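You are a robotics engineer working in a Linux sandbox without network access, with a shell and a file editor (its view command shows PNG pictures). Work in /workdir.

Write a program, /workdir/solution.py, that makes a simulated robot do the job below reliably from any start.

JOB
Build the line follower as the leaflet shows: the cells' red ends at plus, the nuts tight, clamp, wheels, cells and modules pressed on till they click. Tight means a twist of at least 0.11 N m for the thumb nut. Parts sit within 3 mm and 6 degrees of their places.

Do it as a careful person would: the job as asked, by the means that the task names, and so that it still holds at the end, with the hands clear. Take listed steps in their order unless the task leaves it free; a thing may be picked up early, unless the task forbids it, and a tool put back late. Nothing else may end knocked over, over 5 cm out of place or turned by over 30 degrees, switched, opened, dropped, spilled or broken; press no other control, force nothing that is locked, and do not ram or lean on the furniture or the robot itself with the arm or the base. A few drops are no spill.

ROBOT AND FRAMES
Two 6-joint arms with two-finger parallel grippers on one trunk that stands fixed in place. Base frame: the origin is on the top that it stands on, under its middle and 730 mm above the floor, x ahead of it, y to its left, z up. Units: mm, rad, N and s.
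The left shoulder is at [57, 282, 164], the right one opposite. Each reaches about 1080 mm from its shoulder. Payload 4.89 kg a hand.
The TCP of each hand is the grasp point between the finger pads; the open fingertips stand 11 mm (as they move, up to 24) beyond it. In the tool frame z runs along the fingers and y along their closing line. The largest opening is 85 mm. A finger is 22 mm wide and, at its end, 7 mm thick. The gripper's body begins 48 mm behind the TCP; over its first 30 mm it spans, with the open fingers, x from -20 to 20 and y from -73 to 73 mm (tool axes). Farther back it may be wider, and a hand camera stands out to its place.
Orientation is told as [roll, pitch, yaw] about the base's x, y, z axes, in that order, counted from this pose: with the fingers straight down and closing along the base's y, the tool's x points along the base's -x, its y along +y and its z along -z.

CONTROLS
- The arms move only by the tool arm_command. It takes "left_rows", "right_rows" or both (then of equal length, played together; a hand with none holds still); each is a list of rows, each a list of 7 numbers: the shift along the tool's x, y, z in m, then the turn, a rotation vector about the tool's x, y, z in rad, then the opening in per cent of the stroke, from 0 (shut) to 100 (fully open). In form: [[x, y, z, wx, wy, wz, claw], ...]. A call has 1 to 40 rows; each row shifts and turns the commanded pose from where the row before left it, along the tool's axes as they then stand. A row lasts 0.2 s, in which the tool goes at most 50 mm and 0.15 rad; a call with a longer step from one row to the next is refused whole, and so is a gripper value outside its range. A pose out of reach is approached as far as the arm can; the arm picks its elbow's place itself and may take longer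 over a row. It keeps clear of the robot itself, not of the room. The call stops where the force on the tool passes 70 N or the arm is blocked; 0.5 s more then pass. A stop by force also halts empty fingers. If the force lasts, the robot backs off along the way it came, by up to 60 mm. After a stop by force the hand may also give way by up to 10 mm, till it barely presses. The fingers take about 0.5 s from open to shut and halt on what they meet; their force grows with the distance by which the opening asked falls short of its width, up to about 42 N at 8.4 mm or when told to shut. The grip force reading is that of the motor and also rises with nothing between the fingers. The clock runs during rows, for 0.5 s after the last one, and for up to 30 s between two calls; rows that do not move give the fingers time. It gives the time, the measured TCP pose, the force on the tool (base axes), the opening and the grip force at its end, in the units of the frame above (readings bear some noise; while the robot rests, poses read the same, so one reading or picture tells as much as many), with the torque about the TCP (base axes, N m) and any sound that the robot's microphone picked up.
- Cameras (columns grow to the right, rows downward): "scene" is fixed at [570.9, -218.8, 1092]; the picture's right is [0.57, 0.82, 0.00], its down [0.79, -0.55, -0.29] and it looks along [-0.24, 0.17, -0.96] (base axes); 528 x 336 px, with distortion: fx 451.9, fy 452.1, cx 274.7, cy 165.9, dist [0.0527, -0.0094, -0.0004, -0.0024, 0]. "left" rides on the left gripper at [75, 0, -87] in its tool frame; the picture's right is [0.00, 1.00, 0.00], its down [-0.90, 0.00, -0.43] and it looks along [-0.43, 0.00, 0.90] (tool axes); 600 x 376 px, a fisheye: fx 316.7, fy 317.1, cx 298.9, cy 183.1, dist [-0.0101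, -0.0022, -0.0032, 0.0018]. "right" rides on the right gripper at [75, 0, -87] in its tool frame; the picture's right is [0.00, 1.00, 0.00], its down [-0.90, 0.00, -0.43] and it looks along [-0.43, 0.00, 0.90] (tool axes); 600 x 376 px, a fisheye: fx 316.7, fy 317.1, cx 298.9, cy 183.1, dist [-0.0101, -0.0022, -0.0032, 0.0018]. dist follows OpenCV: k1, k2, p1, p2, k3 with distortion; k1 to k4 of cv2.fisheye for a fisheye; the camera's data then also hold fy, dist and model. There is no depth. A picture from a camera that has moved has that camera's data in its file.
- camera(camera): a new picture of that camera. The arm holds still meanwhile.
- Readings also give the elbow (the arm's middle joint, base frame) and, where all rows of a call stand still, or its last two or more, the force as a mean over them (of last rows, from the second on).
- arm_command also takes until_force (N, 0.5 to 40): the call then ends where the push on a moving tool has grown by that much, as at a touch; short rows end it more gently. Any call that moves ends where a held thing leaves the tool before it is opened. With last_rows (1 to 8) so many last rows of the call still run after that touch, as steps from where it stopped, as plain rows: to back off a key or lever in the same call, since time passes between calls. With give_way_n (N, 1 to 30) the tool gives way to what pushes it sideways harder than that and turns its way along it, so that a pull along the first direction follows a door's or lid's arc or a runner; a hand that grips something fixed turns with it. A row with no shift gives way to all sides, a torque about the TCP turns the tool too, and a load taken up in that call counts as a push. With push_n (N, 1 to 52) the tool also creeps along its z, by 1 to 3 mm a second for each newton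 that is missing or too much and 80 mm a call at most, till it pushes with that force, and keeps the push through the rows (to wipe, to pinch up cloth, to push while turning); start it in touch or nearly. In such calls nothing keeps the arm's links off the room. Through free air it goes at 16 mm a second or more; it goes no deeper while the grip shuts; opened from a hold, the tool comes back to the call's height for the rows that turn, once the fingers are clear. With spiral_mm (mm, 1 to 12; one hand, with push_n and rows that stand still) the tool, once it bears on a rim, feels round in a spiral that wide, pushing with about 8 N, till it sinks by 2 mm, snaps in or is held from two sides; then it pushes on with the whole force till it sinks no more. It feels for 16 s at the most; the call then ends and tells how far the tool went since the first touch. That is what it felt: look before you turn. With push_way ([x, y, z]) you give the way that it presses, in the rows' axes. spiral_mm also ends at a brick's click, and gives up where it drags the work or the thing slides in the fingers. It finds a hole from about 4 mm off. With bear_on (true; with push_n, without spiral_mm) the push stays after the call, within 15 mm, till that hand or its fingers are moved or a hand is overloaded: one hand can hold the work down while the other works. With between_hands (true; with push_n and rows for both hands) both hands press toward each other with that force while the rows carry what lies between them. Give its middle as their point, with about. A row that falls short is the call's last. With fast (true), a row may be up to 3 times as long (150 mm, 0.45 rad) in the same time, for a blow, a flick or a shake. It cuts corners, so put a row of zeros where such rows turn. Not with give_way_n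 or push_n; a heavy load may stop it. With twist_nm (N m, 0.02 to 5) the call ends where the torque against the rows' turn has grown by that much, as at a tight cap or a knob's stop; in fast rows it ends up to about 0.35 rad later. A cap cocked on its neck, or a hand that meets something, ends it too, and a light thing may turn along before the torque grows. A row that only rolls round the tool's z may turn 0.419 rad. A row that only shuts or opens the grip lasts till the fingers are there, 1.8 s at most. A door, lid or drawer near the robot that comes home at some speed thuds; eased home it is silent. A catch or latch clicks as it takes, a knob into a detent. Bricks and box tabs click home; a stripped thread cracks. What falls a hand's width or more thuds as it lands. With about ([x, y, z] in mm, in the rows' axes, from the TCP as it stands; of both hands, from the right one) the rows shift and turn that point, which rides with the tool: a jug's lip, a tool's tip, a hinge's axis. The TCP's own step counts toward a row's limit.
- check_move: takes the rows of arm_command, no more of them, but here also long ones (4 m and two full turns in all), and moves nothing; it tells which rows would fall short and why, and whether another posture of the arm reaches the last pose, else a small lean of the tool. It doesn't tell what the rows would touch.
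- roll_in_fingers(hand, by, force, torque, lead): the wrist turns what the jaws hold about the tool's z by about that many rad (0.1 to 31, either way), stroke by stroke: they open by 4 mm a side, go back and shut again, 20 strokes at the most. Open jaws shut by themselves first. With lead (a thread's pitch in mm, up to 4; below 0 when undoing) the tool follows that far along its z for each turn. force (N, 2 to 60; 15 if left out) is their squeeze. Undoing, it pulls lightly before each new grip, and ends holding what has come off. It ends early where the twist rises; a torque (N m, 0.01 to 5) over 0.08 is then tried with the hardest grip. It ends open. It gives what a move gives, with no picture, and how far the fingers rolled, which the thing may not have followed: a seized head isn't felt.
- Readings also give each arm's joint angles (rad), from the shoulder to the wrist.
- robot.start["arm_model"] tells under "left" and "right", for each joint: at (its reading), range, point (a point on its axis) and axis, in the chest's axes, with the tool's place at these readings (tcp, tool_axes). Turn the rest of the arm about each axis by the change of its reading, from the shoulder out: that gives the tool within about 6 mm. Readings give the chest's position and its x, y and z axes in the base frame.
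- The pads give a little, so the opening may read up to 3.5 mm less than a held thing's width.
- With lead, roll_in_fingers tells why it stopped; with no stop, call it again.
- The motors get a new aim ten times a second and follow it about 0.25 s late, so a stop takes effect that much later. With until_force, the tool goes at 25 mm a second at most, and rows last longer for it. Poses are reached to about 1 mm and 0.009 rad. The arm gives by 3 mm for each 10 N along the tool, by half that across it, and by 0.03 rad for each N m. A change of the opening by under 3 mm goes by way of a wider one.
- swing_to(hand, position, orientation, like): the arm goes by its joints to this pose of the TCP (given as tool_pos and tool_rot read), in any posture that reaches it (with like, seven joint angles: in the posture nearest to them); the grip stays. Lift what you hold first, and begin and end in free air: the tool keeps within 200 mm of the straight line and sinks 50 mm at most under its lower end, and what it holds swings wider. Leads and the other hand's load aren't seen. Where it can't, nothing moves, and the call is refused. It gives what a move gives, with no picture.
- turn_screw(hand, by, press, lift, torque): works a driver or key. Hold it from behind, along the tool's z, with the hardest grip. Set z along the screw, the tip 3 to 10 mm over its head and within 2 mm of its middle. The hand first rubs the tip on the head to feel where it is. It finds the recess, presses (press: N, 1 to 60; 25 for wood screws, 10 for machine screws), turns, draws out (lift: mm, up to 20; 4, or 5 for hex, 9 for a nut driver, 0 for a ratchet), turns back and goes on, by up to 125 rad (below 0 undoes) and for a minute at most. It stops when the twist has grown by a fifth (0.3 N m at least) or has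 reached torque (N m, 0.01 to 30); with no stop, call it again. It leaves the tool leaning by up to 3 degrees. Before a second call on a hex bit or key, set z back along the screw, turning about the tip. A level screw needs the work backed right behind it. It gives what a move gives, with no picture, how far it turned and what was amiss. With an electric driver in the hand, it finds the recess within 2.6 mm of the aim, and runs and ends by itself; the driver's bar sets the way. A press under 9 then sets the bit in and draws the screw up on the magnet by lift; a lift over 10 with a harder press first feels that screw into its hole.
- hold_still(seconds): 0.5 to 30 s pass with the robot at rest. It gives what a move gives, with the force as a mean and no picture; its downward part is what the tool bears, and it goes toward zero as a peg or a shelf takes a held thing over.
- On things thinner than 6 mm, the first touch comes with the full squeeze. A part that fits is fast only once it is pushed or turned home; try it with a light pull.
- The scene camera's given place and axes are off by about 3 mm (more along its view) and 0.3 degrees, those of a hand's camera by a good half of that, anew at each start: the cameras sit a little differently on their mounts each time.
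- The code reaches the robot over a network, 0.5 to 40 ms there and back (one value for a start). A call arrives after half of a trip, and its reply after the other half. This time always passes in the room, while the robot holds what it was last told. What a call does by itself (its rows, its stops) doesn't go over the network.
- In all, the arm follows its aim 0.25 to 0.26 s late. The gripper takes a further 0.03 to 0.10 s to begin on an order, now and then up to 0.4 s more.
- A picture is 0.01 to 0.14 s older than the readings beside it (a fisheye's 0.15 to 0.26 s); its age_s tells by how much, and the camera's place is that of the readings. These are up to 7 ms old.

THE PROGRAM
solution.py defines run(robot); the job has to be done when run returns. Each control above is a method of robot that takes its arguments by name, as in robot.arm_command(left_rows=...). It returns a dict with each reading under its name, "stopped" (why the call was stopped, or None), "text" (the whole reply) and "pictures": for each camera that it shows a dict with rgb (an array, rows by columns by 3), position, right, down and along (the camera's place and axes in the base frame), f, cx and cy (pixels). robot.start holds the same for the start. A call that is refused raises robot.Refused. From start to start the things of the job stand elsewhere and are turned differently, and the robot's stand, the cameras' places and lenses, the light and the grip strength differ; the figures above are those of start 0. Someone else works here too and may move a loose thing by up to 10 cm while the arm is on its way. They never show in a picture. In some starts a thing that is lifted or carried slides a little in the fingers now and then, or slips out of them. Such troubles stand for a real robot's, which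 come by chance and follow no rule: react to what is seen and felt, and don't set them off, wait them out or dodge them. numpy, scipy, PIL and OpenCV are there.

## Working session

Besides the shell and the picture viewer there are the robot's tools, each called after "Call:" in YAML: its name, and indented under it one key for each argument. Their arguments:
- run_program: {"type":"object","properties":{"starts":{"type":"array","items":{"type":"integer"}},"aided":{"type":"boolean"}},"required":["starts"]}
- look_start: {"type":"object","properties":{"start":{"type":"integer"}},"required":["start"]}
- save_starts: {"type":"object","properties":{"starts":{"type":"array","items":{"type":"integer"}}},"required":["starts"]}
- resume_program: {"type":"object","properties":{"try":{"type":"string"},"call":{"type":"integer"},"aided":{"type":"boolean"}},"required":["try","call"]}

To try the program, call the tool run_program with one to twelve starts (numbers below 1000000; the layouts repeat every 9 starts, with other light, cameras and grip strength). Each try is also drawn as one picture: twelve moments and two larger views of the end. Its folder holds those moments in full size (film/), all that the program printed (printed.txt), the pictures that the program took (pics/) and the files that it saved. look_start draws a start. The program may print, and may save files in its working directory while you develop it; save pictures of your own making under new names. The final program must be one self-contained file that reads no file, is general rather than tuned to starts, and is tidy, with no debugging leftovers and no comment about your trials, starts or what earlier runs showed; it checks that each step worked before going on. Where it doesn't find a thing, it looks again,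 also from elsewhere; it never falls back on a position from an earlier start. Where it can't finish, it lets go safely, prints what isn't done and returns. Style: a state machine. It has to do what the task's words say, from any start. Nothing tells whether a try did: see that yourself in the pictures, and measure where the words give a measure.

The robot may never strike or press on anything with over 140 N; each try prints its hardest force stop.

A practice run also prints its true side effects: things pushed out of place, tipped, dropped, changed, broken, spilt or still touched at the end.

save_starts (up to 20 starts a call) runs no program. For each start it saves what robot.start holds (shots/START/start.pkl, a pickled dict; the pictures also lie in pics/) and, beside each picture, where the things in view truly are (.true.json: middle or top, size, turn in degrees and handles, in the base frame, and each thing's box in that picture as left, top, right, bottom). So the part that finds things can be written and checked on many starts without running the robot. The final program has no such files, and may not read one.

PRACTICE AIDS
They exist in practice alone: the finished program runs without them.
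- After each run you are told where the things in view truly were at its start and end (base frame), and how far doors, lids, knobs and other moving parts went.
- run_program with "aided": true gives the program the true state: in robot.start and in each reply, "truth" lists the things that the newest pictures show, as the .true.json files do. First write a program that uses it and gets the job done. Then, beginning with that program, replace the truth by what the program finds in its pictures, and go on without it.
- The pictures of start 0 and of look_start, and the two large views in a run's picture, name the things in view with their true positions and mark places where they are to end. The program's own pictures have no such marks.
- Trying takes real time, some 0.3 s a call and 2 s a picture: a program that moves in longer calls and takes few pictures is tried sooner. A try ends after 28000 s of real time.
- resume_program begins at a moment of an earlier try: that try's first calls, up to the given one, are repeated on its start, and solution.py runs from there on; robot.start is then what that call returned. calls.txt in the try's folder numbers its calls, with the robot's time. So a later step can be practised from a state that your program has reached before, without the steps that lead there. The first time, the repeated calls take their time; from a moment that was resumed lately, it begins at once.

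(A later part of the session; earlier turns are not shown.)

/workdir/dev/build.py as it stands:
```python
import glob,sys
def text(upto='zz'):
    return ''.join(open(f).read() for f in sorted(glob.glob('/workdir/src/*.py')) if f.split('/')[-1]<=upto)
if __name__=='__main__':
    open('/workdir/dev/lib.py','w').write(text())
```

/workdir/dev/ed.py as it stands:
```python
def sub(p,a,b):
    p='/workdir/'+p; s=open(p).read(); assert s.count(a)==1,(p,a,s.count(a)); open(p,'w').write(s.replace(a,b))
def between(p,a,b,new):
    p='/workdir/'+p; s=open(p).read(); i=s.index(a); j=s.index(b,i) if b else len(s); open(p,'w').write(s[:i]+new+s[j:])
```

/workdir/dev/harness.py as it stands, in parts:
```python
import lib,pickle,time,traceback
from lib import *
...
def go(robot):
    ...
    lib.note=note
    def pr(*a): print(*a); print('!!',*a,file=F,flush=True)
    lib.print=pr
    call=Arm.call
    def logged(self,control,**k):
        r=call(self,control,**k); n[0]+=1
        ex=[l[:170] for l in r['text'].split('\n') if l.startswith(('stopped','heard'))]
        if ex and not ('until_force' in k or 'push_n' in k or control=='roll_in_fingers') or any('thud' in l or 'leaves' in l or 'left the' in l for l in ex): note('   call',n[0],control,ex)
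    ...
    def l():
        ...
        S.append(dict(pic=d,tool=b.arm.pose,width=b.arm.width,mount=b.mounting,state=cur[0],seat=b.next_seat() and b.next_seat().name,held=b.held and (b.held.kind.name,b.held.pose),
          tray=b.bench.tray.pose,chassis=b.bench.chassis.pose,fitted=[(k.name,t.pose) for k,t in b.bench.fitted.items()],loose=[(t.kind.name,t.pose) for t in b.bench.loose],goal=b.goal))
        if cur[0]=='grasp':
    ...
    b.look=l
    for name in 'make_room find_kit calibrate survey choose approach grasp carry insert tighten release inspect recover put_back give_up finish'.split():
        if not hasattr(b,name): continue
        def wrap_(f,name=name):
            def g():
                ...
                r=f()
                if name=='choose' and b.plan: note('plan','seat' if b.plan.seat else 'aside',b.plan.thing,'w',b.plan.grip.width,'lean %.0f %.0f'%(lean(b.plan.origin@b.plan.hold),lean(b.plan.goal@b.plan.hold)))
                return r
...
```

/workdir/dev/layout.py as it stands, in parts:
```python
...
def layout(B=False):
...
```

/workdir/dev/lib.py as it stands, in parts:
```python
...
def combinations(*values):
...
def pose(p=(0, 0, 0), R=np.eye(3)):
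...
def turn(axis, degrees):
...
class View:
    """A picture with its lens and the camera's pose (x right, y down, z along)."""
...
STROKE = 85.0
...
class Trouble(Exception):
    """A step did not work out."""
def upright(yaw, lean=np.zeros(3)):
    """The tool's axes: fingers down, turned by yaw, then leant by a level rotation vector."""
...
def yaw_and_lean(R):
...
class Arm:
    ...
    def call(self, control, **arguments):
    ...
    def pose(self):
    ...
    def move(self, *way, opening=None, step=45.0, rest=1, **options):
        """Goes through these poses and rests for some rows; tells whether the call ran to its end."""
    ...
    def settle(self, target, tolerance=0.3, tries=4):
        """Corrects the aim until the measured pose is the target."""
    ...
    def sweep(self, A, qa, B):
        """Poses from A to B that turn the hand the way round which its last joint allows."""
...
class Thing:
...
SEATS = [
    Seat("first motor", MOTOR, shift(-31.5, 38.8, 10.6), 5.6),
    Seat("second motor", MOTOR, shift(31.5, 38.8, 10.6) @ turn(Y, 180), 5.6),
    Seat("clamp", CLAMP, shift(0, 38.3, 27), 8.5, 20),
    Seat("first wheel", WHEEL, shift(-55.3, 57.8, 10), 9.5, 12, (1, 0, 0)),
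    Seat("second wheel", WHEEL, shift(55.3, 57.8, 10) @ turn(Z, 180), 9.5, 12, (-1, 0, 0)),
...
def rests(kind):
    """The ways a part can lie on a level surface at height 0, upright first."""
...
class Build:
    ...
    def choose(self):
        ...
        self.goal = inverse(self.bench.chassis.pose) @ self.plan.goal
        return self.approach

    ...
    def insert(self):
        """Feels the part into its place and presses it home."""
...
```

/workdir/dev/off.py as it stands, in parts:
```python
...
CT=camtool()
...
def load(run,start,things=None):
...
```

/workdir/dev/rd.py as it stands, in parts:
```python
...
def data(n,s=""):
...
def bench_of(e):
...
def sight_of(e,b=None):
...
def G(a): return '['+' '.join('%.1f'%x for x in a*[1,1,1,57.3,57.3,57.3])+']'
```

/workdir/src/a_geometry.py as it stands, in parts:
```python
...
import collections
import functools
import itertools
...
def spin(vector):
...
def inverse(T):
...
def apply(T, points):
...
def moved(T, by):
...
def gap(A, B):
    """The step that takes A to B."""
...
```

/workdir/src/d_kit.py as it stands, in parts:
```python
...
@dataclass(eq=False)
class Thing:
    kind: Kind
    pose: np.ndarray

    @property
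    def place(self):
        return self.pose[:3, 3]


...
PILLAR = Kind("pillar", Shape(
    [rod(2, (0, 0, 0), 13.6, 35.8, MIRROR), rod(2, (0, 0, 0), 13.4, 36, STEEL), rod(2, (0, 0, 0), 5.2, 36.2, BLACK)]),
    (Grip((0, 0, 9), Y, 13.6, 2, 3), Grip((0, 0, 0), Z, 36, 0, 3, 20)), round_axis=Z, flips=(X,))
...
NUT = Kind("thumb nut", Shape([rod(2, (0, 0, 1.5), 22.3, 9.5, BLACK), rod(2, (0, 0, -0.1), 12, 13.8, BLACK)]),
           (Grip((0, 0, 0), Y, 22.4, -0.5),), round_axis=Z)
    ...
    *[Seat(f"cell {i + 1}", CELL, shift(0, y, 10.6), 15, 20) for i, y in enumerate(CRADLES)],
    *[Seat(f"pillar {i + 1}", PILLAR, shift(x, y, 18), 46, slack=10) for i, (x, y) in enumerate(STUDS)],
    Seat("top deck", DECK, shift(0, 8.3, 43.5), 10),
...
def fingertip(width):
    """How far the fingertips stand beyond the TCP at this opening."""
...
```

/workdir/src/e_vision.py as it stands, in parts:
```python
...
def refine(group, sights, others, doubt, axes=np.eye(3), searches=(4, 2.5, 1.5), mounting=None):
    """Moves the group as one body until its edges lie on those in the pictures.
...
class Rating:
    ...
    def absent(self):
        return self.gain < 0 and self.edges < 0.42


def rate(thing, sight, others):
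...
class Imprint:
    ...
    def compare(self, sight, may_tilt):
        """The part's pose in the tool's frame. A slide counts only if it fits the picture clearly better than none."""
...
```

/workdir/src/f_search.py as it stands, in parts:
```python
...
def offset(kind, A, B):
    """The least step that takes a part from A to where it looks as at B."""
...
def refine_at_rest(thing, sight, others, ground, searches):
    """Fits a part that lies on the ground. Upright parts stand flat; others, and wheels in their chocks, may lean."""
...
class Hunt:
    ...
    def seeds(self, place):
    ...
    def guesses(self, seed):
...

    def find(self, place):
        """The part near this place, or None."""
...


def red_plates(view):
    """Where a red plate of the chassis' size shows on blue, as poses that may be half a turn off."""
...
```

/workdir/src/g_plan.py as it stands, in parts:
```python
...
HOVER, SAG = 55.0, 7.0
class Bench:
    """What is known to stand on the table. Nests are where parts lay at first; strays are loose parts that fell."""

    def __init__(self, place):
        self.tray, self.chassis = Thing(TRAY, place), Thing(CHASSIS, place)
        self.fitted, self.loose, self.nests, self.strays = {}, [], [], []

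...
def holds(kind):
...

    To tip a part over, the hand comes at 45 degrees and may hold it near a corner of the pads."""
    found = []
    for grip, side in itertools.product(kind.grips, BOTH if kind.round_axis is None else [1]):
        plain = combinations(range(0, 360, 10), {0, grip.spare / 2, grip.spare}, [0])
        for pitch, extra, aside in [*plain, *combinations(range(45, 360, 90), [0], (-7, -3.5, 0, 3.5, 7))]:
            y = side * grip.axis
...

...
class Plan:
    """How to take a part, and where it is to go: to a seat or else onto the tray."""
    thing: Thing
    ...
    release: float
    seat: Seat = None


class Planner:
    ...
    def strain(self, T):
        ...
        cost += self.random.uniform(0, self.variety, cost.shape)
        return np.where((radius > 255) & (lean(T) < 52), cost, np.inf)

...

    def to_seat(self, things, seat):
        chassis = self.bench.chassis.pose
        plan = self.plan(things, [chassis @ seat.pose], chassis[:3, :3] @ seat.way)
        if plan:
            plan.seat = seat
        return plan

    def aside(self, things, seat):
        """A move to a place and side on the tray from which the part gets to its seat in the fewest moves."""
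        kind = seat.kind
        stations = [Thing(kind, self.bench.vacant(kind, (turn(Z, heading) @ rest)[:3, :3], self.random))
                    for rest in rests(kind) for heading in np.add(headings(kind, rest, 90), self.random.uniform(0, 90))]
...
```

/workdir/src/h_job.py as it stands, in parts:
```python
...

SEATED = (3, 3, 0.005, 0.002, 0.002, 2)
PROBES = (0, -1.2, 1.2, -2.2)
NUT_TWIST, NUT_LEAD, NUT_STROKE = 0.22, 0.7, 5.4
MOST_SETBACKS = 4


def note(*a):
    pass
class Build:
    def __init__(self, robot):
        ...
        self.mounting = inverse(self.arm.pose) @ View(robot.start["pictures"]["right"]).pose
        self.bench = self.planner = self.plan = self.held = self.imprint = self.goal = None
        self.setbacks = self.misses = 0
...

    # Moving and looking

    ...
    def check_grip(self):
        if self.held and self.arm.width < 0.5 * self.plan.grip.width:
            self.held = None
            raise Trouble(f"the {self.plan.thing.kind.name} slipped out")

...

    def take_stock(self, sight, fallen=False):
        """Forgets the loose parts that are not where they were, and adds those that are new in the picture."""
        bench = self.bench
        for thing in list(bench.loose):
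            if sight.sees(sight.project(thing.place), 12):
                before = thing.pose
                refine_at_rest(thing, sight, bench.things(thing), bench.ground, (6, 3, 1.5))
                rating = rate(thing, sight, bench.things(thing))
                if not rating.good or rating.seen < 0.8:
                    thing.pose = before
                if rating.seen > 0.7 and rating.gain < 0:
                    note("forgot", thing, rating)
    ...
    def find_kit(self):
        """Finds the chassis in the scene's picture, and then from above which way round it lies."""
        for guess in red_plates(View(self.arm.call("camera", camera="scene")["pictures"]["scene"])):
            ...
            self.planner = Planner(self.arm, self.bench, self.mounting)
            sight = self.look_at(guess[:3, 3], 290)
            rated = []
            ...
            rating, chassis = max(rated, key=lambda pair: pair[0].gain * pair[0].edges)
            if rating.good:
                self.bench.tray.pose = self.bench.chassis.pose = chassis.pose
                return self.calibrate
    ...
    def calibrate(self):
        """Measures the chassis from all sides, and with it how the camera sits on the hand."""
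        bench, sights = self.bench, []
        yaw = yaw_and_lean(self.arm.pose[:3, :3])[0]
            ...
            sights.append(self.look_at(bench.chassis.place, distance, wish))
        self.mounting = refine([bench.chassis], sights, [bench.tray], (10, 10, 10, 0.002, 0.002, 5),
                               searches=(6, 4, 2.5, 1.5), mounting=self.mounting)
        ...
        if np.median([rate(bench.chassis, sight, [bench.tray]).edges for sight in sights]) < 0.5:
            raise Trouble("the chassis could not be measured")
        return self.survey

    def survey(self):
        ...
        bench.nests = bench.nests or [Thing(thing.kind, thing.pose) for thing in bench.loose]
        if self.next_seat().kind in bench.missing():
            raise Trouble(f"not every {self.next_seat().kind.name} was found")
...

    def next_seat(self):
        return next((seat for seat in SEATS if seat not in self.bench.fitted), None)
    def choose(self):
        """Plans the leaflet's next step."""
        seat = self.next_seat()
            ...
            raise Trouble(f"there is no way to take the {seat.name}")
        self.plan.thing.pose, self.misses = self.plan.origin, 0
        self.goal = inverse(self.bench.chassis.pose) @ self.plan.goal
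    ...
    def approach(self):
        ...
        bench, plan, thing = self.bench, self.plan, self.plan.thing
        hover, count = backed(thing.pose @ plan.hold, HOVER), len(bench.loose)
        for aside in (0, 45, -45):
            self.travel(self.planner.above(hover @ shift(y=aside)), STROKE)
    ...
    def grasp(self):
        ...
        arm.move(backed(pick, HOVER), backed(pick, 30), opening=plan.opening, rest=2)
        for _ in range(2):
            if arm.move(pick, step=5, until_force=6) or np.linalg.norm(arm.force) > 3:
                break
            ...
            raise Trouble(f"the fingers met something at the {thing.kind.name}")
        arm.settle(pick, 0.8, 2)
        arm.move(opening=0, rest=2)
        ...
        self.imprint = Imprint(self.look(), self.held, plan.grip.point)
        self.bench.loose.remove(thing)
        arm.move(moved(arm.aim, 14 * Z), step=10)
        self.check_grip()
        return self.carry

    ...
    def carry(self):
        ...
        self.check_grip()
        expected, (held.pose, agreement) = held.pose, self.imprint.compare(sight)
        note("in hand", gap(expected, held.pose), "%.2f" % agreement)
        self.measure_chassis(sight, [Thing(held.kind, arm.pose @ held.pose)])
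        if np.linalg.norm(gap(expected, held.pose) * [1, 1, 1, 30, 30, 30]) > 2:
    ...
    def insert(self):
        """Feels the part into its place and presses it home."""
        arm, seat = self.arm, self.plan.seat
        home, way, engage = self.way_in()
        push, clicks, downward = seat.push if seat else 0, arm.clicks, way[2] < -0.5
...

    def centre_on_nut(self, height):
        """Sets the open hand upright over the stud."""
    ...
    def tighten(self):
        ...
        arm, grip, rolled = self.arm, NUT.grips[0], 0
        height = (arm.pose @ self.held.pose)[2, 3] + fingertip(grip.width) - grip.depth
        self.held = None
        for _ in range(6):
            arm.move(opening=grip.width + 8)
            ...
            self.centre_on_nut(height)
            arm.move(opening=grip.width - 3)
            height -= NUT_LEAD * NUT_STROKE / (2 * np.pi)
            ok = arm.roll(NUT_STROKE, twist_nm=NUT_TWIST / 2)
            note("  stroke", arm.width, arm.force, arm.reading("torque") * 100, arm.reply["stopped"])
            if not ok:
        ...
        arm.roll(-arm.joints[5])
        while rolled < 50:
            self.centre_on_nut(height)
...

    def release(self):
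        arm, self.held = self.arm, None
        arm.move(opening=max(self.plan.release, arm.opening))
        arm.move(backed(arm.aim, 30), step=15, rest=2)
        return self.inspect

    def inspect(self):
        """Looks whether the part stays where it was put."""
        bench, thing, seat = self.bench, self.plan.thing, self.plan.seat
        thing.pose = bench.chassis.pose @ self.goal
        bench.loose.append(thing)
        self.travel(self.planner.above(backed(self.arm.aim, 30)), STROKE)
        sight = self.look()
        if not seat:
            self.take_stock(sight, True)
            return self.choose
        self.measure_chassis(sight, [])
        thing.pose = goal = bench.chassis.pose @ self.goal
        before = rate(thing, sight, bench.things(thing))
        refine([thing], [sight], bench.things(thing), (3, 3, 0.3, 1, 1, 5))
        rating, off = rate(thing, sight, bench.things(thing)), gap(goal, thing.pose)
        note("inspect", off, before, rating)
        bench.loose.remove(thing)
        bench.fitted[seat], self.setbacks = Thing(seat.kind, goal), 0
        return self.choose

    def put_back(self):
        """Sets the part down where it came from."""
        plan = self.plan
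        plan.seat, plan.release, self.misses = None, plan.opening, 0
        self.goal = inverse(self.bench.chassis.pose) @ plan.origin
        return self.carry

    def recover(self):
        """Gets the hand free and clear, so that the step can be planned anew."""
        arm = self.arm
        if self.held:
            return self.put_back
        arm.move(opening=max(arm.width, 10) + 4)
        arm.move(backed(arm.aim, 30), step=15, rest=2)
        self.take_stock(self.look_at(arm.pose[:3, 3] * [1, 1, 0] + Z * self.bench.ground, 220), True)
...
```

```bash
cd /workdir; python - <<'EOF'
import sys; sys.path.insert(0,'/workdir/dev')
from ed import *
sub('src/g_plan.py','combinations(range(45, 360, 90), [0], (-7, -3.5, 0, 3.5, 7))]:','tipping]:')
sub('src/g_plan.py','''    found = []
    for grip, side in''','''    found, tipping = [], combinations(combinations((0, 90, 180, 270), (35, 45, 55)).sum(1), [0], (-7, -3.5, 3.5, 7))
    for grip, side in''')
sub('src/g_plan.py','the hand comes at 45 degrees and','the hand comes at a slant and')
sub('src/g_plan.py','(lean(T) < 52)','(lean(T) < 57)')
EOF
python dev/build.py; cd dev; cat > t36.py <<'EOF'
from layout import *
import types,sys
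st=pickle.load(open('/workdir/shots/0/start.pkl','rb'))
arm=Arm(types.SimpleNamespace(start=st),'right')
b=layout(0); b.nests=[Thing(t.kind,t.pose) for t in b.loose]; rng=np.random.default_rng(1)
for seat in SEATS:
    th=[x for x in b.loose if x.kind is seat.kind][0]; b.loose.remove(th)
    if seat.name==sys.argv[1]:
        for k in eval(sys.argv[2]):
            rest=rests(seat.kind)[k]; th=Thing(seat.kind,b.vacant(seat.kind,(turn(Z,rng.uniform(0,360))@rest)[:3,:3],rng)); b.loose.append(th); t=time.time(); n=0
            print('r',k,end=' ')
            while n<4 and not (P:=Planner(arm,b,CT,1)).to_seat([th],seat):
                a=P.aside([th],seat)
                if not a: print('X',end=''); break
                th.pose=a.goal; n+=1; print('-> up',a.goal[2,:3].round().astype(int),'w%.0f lean %.0f %.0f'%(a.grip.width,lean(a.origin@a.hold),lean(a.goal@a.hold)),end=' ',flush=True)
            print('%.0fs'%(time.time()-t),flush=True); b.loose.remove(th)
        break
    b.fitted[seat]=Thing(seat.kind,b.chassis.pose@seat.pose)
EOF
(OMP_NUM_THREADS=1 timeout 500 python t36.py sonar "(2,3,4,1)" > /tmp/a0 2>&1 & OMP_NUM_THREADS=1 timeout 500 python t36.py "thumb nut 1" "(1,1,2,2)" > /tmp/a1 2>&1;  OMP_NUM_THREADS=1 timeout 400 python t36.py "pillar 3" "(1,1,1)" >> /tmp/a1 2>&1; wait); cat /tmp/a0; echo; cat /tmp/a1
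```

```text
r 2 -> up [0 0 1] w44 lean 55 35 11s
r 3 -> up [0 0 1] w44 lean 45 45 10s
r 4 -> up [-1  0  0] w14 lean 35 35 10s
r 1 -> up [ 0 -1  0] w44 lean 45 45 -> up [ 0 -1  0] w44 lean 0 0 -> up [0 0 1] w44 lean 55 35 71s

r 1 -> up [-1  0  0] w22 lean 45 45 6s
r 1 -> up [1 0 0] w22 lean 45 45 -> up [-1  0  0] w22 lean 0 0 15s
r 2 -> up [-1  0  0] w22 lean 0 0 4s
r 2 0s
r 1 2s
r 1 2s
r 1 2s
```

```bash
cd /workdir; cat > /tmp/e4.py <<'EOF'
import sys; sys.path.insert(0,'/workdir/dev')
from ed import *
J='src/h_job.py'
sub('src/d_kit.py','''class Thing:
    kind: Kind
    pose: np.ndarray
''','''class Thing:
    """A stray has fallen, and may lie askew or on top of something."""
    kind: Kind
    pose: np.ndarray
    stray: bool = False
''')
sub('src/g_plan.py','self.fitted, self.loose, self.nests, self.strays = {}, [], [], []','self.fitted, self.loose, self.nests = {}, [], []')
sub('src/g_plan.py',' Nests are where parts lay at first; strays are loose parts that fell.',' Nests are where the parts lay at first.')
sub('src/g_plan.py','''    """How to take a part, and where it is to go: to a seat or else onto the tray."""''','''    """How to take a part, and where it is to go: to a seat, into which it may have fallen, or else onto the tray."""''')
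sub('src/g_plan.py','''    seat: Seat = None
''','''    seat: Seat = None
    fallen_in: bool = False
''')
between('src/g_plan.py','    def to_seat(self','    def aside(self','''    def to_seat(self, things, seat):
        goal, way = self.bench.chassis.pose @ seat.pose, self.bench.chassis.pose[:3, :3] @ seat.way
        plan = self.plan(things, [goal], way)
        if plan:
            step = offset(seat.kind, plan.origin, goal)
            left, askew = step[:3] @ way, np.linalg.norm(step[3:])
            plan.seat, plan.fallen_in = seat, left < seat.engage and np.linalg.norm(step[:3] - left * way) < 2.5 and askew < 0.12
            plan.goal = moved(plan.origin, left * way) if plan.fallen_in else plan.goal
        return plan

''')
sub('src/e_vision.py','return self.gain < 0 and self.edges < 0.42','return self.seen > 0.3 and self.gain < 0 and (self.edges < 0.3 or self.paint < 0.15)')
between('src/f_search.py','    def find(self, place):','def red_plates','''    def judged(self, guess):
        """The part fitted to the edges near this guess, and its merit, which is zero for a poor fit."""
        thing = Thing(self.kind, guess, stray=True)
        refine([thing], self.sights, self.known, (6, 6, 6, 15, 15, 15), searches=(5, 3, 2, 1.5))
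        ratings = [rate(thing, sight, self.known) for sight in self.sights]
        edges = sum(rating.edges * rating.seen for rating in ratings) / (sum(rating.seen for rating in ratings) + 0.1)
        note("  hunt", thing, sum(rating.gain for rating in ratings), "%.2f" % edges)
        return thing, (edges > 0.4) * edges * max(sum(rating.gain for rating in ratings), 1)

    def find(self, place, hint):
        """The part near this place or at the hinted pose, or None."""
        poses = np.array([pose(*guess) for seed in self.seeds(place) for guess in self.guesses(seed)])
        gains, distinct = self.gains(poses[:, :3, 3], poses[:, :3, :3]), []
        for T in poses[np.argsort(-gains)][:np.sum(gains > gains.max() / 2)]:
            if all(np.linalg.norm(offset(self.kind, T, other) * [1, 1, 1, 10, 10, 10]) > 5 for other in distinct):
                distinct.append(T)
        thing, merit = max(map(self.judged, [hint, *distinct[:10]]), key=lambda pair: pair[1])
        return thing if merit else None


''')
between(J,'SEATED = ','def note','''SEATED = (3, 3, 0.005, 0.002, 0.002, 2)
PROBES = (0, -1.2, 1.2, -2.2)
NUT_TWIST, NUT_LEAD, NUT_STROKE, NUT_TRAVEL = 0.22, 0.7, 5.4, 4.1
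MOST_SETBACKS = 8


''')
between(J,'        self.bench = self.planner = self.plan','    # Moving and looking','''        self.bench = self.planner = self.plan = self.held = self.imprint = self.goal = self.last_seen = None
        self.calibrated, self.excused, self.setbacks, self.misses = False, None, 0, 0

    def run(self):
        state = self.make_room
        while state:
            try:
                state = state()
            except (Trouble, self.robot.Refused, ValueError, IndexError) as trouble:
                print(f"{state.__name__}: {trouble}")
                self.setbacks += 1
                state = self.recover if self.setbacks <= MOST_SETBACKS + 2 * bool(self.held) else self.give_up

''')
sub(J,'''            self.held = None
            raise Trouble(f"the {self.plan.thing.kind.name} slipped out")''','''            self.held, self.last_seen = None, self.arm.pose[:3, 3]
            raise Trouble(f"the {self.plan.thing.kind.name} slipped out")''')
sub(J,'''    def take_stock(self''','''    def look_round(self, target, yaw, views):
        """Pictures of the target from several headings, pitches and distances."""
        return [self.look_at(target, distance, upright(yaw + np.radians(heading)) @ spin(Y * np.radians(pitch)))
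                for heading, pitch, distance in views]

    def look_out(self, bearing):
        """A picture from high up, for when the kit is not known yet."""
        arm = self.arm
        raised = moved(arm.aim, Z * max(300 - arm.aim[2, 3], 0))
        goal = pose(arm.chain.point[0] * [1, 1, 0] + spin(Z * bearing) @ (440, 0, 380), upright(bearing))
        arm.move(raised, *arm.sweep(raised, arm.joints, goal), rest=3)
        return View(arm.call("camera", camera="right")["pictures"]["right"])

    def take_stock(self''')
sub(J,'''                refine_at_rest(thing, sight, bench.things(thing), bench.ground, (6, 3, 1.5))
                rating =''','''                if not thing.stray:
                    refine_at_rest(thing, sight, bench.things(thing), bench.ground, (6, 3, 1.5))
                rating =''')
sub(J,'if rating.seen > 0.7 and rating.gain < 0:','if rating.absent if thing.stray else rating.seen > 0.7 and rating.gain < 0:')
between(J,'        """Finds the chassis in the scene','            sight = self.look_at(guess','''        """Finds the chassis from afar, and then from above which way round it lies."""
        views = [self.look_out((-0.6, 0.7, 0, 1.3)[self.setbacks % 4])] if self.setbacks else []
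        views.append(View(self.arm.call("camera", camera="scene")["pictures"]["scene"]))
        for guess in itertools.chain(*map(red_plates, views)):
            self.bench = Bench(guess @ turn(Z, 180 * (apply(inverse(guess), self.arm.aim[:3, 3])[1] > 0)))
            self.planner = Planner(self.arm, self.bench, self.mounting, self.setbacks)
''')
between(J,'        bench, sights = self.bench, []','        self.mounting = refine(','''        bench = self.bench
        sights = self.look_round(bench.chassis.place, yaw_and_lean(self.arm.pose[:3, :3])[0], (
            (-90, 22, 170), (-90, -15, 230), (0, -20, 170), (0, 22, 230), (90, 22, 170), (90, -15, 230)))
''')
sub(J,'''            raise Trouble("the chassis could not be measured")
''','''            raise Trouble("the chassis could not be measured")
        self.calibrated, self.setbacks = True, 0
''')
between(J,'        if self.next_seat().kind in bench.missing():','    def next_seat','''        missing = bench.missing()
        if missing and (self.setbacks < 2 or self.next_seat().kind in missing):
            raise Trouble(f"not every {missing[0].name} was found")
        self.excused = missing
        return self.choose

    def search(self):
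        """Looks from four sides for a part that got lost: where it was last, or else on the chassis."""
        bench, seat = self.bench, self.next_seat()
        place = self.last_seen if self.last_seen is not None and self.setbacks % 3 != 2 else bench.chassis.place
        bearing = place - self.arm.chain.point[0]
        sights = self.look_round(place * [1, 1, 0] + 50 * Z, np.arctan2(bearing[1], bearing[0]) + 0.2 * (self.setbacks % 4 - 1),
                                 ((0, 22, 230), (-100, -8, 230), (0, -12, 230), (100, -8, 230)))
        thing = Hunt(bench.missing()[0], sights, bench.things()).find(place, bench.chassis.pose @ seat.pose)
        note("found", thing)
        bench.loose += [thing] if thing else []
        return self.choose

''')
between(J,'        """Plans the leaflet\'s next step."""','        self.plan.thing.pose, self.misses','''        """Plans the leaflet's next step; a part that has fallen is taken before its fellows."""
        bench, seat = self.bench, self.next_seat()
        if seat is None:
            return self.finish
        if self.setbacks > MOST_SETBACKS:
            return self.give_up
        if bench.missing() and (bench.missing() != self.excused or seat.kind in self.excused):
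            return self.survey
        things = [thing for thing in bench.loose if thing.kind is seat.kind]
        things = [thing for thing in things if thing.stray] or things
        self.planner = Planner(self.arm, bench, self.mounting, self.setbacks)
        self.plan = self.planner.to_seat(things, seat) or self.planner.aside(things, seat)
        if not self.plan:
            raise Trouble(f"there is no way to take the {seat.name}")
''')
sub(J,'''        hover, count = backed(thing.pose @ plan.hold, HOVER), len(bench.loose)
''','''        hover, count, self.last_seen = backed(thing.pose @ plan.hold, HOVER), len(bench.loose), thing.place
''')
sub(J,'''            if rating.good:
                return self.grasp''','''            if rating.good or thing.stray:
                return self.grasp''')
between(J,'        for _ in range(2):\n            if arm.move(pick','        arm.settle(pick','''        if not any(arm.move(pick, step=5, until_force=6) for _ in range(2)) and np.linalg.norm(gap(arm.pose, pick)[:3]) > 3:
            raise Trouble(f"the fingers met something at the {thing.kind.name}")
''')
sub(J,'''        self.bench.loose.remove(thing)
        arm.move(moved(arm.aim, 14 * Z), step=10)''','''        self.bench.loose.remove(thing)
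        if plan.fallen_in:
            return self.insert
        arm.move(moved(arm.aim, 14 * Z), step=10)''')
sub(J,'''        expected, (held.pose, agreement) = held.pose, self.imprint.compare(sight)
        note("in hand", gap(expected, held.pose), "%.2f" % agreement)
''','''        expected, held.pose = held.pose, self.imprint.compare(sight, may_tilt=held.kind not in (PILLAR, NUT))
        note("in hand", gap(expected, held.pose))
''')
between(J,'        arm, seat = self.arm, self.plan.seat\n        home','    def centre_on_nut','''        arm, plan, seat = self.arm, self.plan, self.plan.seat
        home, way, engage = self.way_in()
        push, clicks, downward = seat.push if seat else 0, arm.clicks, way[2] < -0.5
        home = home if downward else moved(home, Z * PROBES[self.misses])

        def left():
            return gap(arm.pose, home)[:3] @ way

        def is_home(slack=2):
            return arm.clicks > clicks or left() < slack and (plan.fallen_in or not push)

        def press(force, **options):
            for _ in range(4):
                before = left()
                rows = 3 + int(max(before - 3, 0) / 2)
                arm.move(rest=rows, push_n=force, push_way=(arm.pose[:3, :3].T @ way).tolist(), **options)
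                note("  press", force, *options, left(), gap(home, arm.pose), arm.force, arm.clicks - clicks)
                bears = not push and left() < 1 and -arm.force @ way > 2
                if arm.clicks > clicks or options or bears or before - left() < 1 or left() < -5:
                    break

        if not plan.fallen_in:
            ready = moved(home, -way * (engage + 3.5))
            arm.move(ready, rest=2)
            arm.settle(ready)
        arm.move(moved(arm.aim, way * (left() + 0.5)), step=2, until_force=5)
        note("  touch", left(), gap(home, arm.pose), arm.force, arm.clicks - clicks)
        self.check_grip()
        press(10 if push else 5)
        if seat and not is_home(seat.slack) and left() > engage - 2.5 and self.misses and downward:
            press(max(push, 8), spiral_mm=3)
        if seat and not is_home() and (left() < engage - 4 or self.misses and downward):
            press(push or 12)
        self.check_grip()
        if is_home(seat.slack if seat else 20):
            return self.tighten if seat and seat.kind is NUT else self.release
        arm.move(moved(arm.aim, -way * max(engage + 6 - left(), 3)), step=5, rest=2)
        self.misses, plan.fallen_in = self.misses + 1, False
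        if self.misses == len(PROBES):
            raise Trouble(f"the {self.held.kind.name} does not go into its place")
        return self.carry

''')
sub('src/d_kit.py','46, slack=10)','46, slack=25)')
between(J,'        height = (arm.pose @ self.held.pose)[2, 3]','        for _ in range(6):','''        seated = (self.bench.chassis.pose @ self.goal)[2, 3]
        height = np.clip((arm.pose @ self.held.pose)[2, 3], seated, seated + NUT_TRAVEL) + fingertip(grip.width) - grip.depth
        self.held, self.last_seen = None, arm.pose[:3, 3]
''')
sub(J,'''            arm.move(opening=grip.width - 3)
''','''            arm.move(opening=grip.width - 3)
            if arm.width < grip.width - 2:
                raise Trouble("the nut is not on its stud")
''')
sub(J,'''        while rolled < 50:''','''        while rolled < 50 and "hold nothing" not in (arm.reply["stopped"] or ""):''')
between(J,'    def release(self):',None,'''    def release(self):
        arm, self.held, self.last_seen = self.arm, None, self.arm.pose[:3, 3]
        arm.move(opening=max(self.plan.release, arm.opening))
        arm.move(backed(arm.aim, 30), step=15, rest=2)
        return self.inspect

    def inspect(self):
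        """Looks whether the part stays where it was put."""
        bench, plan, seat = self.bench, self.plan, self.plan.seat
        thing = Thing(plan.thing.kind, bench.chassis.pose @ self.goal)
        bench.loose.append(thing)
        self.travel(self.planner.above(backed(self.arm.aim, 30)), STROKE)
        sight = self.look()
        if not seat:
            self.take_stock(sight, True)
            return self.choose
        self.measure_chassis(sight, [])
        bench.loose.remove(thing)
        thing.pose = bench.chassis.pose @ seat.pose
        refine([thing], [sight], bench.things(), (3, 3, 0.3, 1, 1, 5))
        rating, off = rate(thing, sight, bench.things()), gap(bench.chassis.pose @ seat.pose, thing.pose)
        note("inspect", off, rating)
        if not plan.fallen_in and (rating.absent or np.linalg.norm(off[:3]) > 3 or np.linalg.norm(off[3:]) > 0.1):
            raise Trouble(f"the {seat.name} is not in its place")
        bench.fitted[seat], self.setbacks = Thing(seat.kind, bench.chassis.pose @ seat.pose), 0
        return self.choose

    def put_back(self):
        """Sets the part down where it came from or, failing that, on a vacant place."""
        bench, plan = self.bench, self.plan
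        at_origin = plan.seat and not plan.thing.stray
        goal = plan.origin if at_origin else bench.vacant(self.held.kind, plan.origin[:3, :3], self.planner.random)
        plan.seat, plan.release, plan.fallen_in, self.misses = None, plan.opening, False, 0
        self.goal = inverse(bench.chassis.pose) @ goal
        return self.carry

    def recover(self):
        """Gets the hand free and clear, so that the step can be planned anew."""
        arm, bench = self.arm, self.bench
        if not self.calibrated:
            return self.find_kit
        if self.held:
            return self.put_back
        if arm.width < STROKE - 5:
            arm.move(opening=max(arm.width, 10) + 4)
            arm.move(backed(arm.aim, 30), moved(backed(arm.aim, 30), 30 * Z), step=15, rest=2)
        self.planner = Planner(arm, bench, self.mounting, self.setbacks)
        if not bench.missing():
            self.take_stock(self.look_at(self.last_seen, 220), True)
        return self.search if bench.missing() else self.choose

    def give_up(self):
        """Sets down what the hand holds, draws back, and tells what is not done."""
        arm = self.arm
        with contextlib.suppress(self.robot.Refused):
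            if self.held:
                arm.move(moved(arm.aim, -Z * (arm.aim[2, 3] - 20)), step=5, until_force=4)
            arm.move(opening=min(arm.width + 8, STROKE))
            arm.move(moved(arm.aim, Z * max(200 - arm.aim[2, 3], 0)), step=20)
        print("Not done:", ", ".join(seat.name for seat in SEATS if not self.bench or seat not in self.bench.fitted))
        return None

    def finish(self):
        """Draws the hand clear."""
        self.arm.move(moved(self.arm.aim, 100 * Z))
        print("The line follower is built.")
        return None


def run(robot):
    Build(robot).run()
''')
sub('src/a_geometry.py','import functools','import contextlib\nimport functools')
EOF
python /tmp/e4.py && python dev/build.py && python -c "
import sys; sys.path.insert(0,'dev'); import lib"; sed -n '/def tighten/,/def release/p' src/h_job.py
```

```text
    def tighten(self):
        """Spins the nut most of the way down in long strokes, then rolls it in the fingers till it stands the twist."""
        arm, grip, rolled = self.arm, NUT.grips[0], 0
        seated = (self.bench.chassis.pose @ self.goal)[2, 3]
        height = np.clip((arm.pose @ self.held.pose)[2, 3], seated, seated + NUT_TRAVEL) + fingertip(grip.width) - grip.depth
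        self.held, self.last_seen = None, arm.pose[:3, 3]
        for _ in range(6):
            arm.move(opening=grip.width + 8)
            self.centre_on_nut(height)
            arm.roll(-NUT_STROKE / 2 - arm.joints[5])
            self.centre_on_nut(height)
            arm.move(opening=grip.width - 3)
            if arm.width < grip.width - 2:
                raise Trouble("the nut is not on its stud")
            height -= NUT_LEAD * NUT_STROKE / (2 * np.pi)
            ok = arm.roll(NUT_STROKE, twist_nm=NUT_TWIST / 2)
            note("  stroke", arm.width, arm.force, arm.reading("torque") * 100, arm.reply["stopped"])
            if not ok:
                break
        arm.move(opening=grip.width + 8)
        arm.roll(-arm.joints[5])
        while rolled < 50 and "hold nothing" not in (arm.reply["stopped"] or ""):
            self.centre_on_nut(height)
            reply = arm.call("roll_in_fingers", hand="right", by=31, force=15, torque=NUT_TWIST, lead=NUT_LEAD)
            arm.aim, arm.opening, rolled = arm.pose, arm.width, rolled + max(reply["fingers rolled"], 3)
            note("  rolled", rolled, reply["stopped"])
            height = arm.pose[2, 3]
            if "torque asked for" in (reply["stopped"] or ""):
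                return self.release
        raise Trouble("the nut did not come tight")

    def release(self):
```

```bash
cd /workdir; python - <<'EOF'
import sys; sys.path.insert(0,'/workdir/dev')
from ed import *
J='src/h_job.py'
sub(J,'self.calibrated, self.setbacks = True, 0','self.calibrated, self.setbacks, self.last_seen = True, 0, bench.chassis.place')
sub(J,'self.last_seen if self.last_seen is not None and self.setbacks % 3 != 2 else bench.chassis.place','bench.chassis.place if self.setbacks % 3 == 2 else self.last_seen')
H='dev/harness.py'
sub(H,"    def pr(*a): print(*a); print('!!',*a,file=F,flush=True)","""    def pr(*a):
        print(*a); print('!!',*a,file=F,flush=True)
        if isinstance(sys.exc_info()[1],(ValueError,IndexError)): traceback.print_exc(file=F)""")
sub(H,"import lib,pickle,time,traceback","import lib,pickle,time,traceback,sys,cfg")
sub(H,"""        r=call(self,control,**k); n[0]+=1
""","""        rows=k.get('right_rows')
        if armed[0] and cur[0]=='carry' and rows and len(rows)>=7:
            armed[0]=False; T=self.aim; over=[]
            for i,row in enumerate(rows):
                T=T@pose(np.array(row[:3])*1000,spin(np.array(row[3:6]))); q=apply(inverse(b.bench.chassis.pose),T[:3,3])
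                if abs(q[0])<50 and abs(q[1])<95: over.append(i)
            i=rng.choice(over) if over and rng.random()<cfg.OVER else rng.integers(1,len(rows)-2)
            i=min(i,len(rows)-2); claw=min(100,(self.width+7)/.85)
            k['right_rows']=rows[:i]+[row[:6]+[claw] for row in rows[i:i+2]]
            call(self,control,**k); r=call(self,control,right_rows=[[0]*7]*3); r['stopped']='the held thing left the tool'
            note('DROP',b.held.kind.name,i,len(rows),apply(inverse(b.bench.chassis.pose),self.pose[:3,3])); return r
        r=call(self,control,**k); n[0]+=1
""")
sub(H,"    call=Arm.call\n","""    call=Arm.call; armed=[False]; dropped=set(); rng=np.random.default_rng(int(robot.start['pictures']['scene']['rgb'].sum()))
    lib.MOST_SETBACKS=cfg.MOST_SETBACKS; first=rng.choice(cfg.FIRST)
""")
sub(H,"""                r=f()
""","""                if name=='grasp' and b.next_seat() not in dropped:
                    dropped.add(b.next_seat()); armed[0]=SEATS.index(b.next_seat())>=first and rng.random()<cfg.DROP
                if name=='insert': armed[0]=False
                r=f()
""")
sub(H,"survey choose approach","survey search choose approach")
sub(H,"if name=='choose' and b.plan: note(","if name=='choose' and r==b.approach: note(")
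sub(H,"loose=[(t.kind.name,t.pose) for t in b.bench.loose],goal=b.goal))","loose=[(t.kind.name,t.pose) for t in b.bench.loose],goal=b.goal,last=b.last_seen))")
open('/workdir/dev/cfg.py','w').write('DROP=0.2; OVER=0.65; FIRST=[0,0,3,6,9,12]; MOST_SETBACKS=4\n')
EOF
python dev/build.py; cd dev; cat > t37.py <<'EOF'
# Hunt on the calibration pictures: hide one known part and find it again
from rd import *
import lib,sys
lib.note=lambda *a: None
d=data(21,sys.argv[1]); S=d['S']; e=[x for x in S if x['state']=='approach'][0]; b=bench_of(e); cal=[x for x in S if x['state']=='calibrate']
sights=[]
for x in [cal[i] for i in (1,2,3,5)]:
    x=dict(x); x['mount']=e['mount']; sights.append(sight_of(x,b))
for th in sorted(b.loose,key=lambda t:np.linalg.norm(t.place-b.chassis.place))[:7]:
    t=time.time(); f=Hunt(th.kind,sights,b.things(th)).find(th.place+[30,20,0],b.chassis.pose@SEATS[0].pose)
    print(th.kind.name,'%.0fs'%(time.time()-t),f and G(offset(th.kind,th.pose,f.pose)),['%.1f'%rate(th,s,b.things(th)).seen for s in sights],flush=True)
EOF
(OMP_NUM_THREADS=1 python t37.py 6 > /tmp/a0 2>&1 & OMP_NUM_THREADS=1 python t37.py 8 > /tmp/a1 2>&1; wait); cat /tmp/a0 /tmp/a1
```

```text
sonar 15s [0.4 -0.7 0.7 0.9 1.1 -0.2] ['1.0', '1.0', '0.1', '1.0']
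line sensor 17s [-0.1 0.3 0.5 0.1 0.8 -1.3] ['1.0', '1.0', '1.0', '0.0']
motor 18s [-1.6 0.7 0.8 -0.4 1.1 0.3] ['0.4', '0.2', '1.0', '0.5']
motor 15s None ['0.7', '0.0', '0.0', '0.0']
motor driver 16s [-0.6 -0.6 0.7 0.4 0.8 -0.2] ['1.0', '1.0', '0.0', '1.0']
pillar 18s None ['1.0', '0.0', '1.0', '0.0']
wheel 19s [-0.7 0.5 0.1 -0.4 0.3 0.1] ['1.0', '0.0', '0.0', '1.0']
line sensor 18s [-0.8 0.2 1.2 1.1 0.4 0.2] ['1.0', '1.0', '1.0', '0.0']
sonar 16s [-0.7 0.3 0.6 -0.1 -0.3 0.3] ['1.0', '1.0', '0.1', '1.0']
motor 16s [-0.3 -0.7 0.4 0.5 0.4 -0.5] ['0.2', '0.1', '1.0', '0.6']
motor 14s [-1.5 -1.0 0.7 -1.4 -0.4 -0.4] ['0.8', '0.1', '0.0', '0.0']
motor driver 14s [-1.3 -0.4 0.5 -0.8 0.7 0.2] ['1.0', '1.0', '0.0', '1.0']
pillar 12s None ['1.0', '0.0', '1.0', '0.0']
wheel 21s [-0.3 1.2 -0.1 -0.0 -0.5 -0.5] ['0.0', '1.0', '1.0', '1.0']
```

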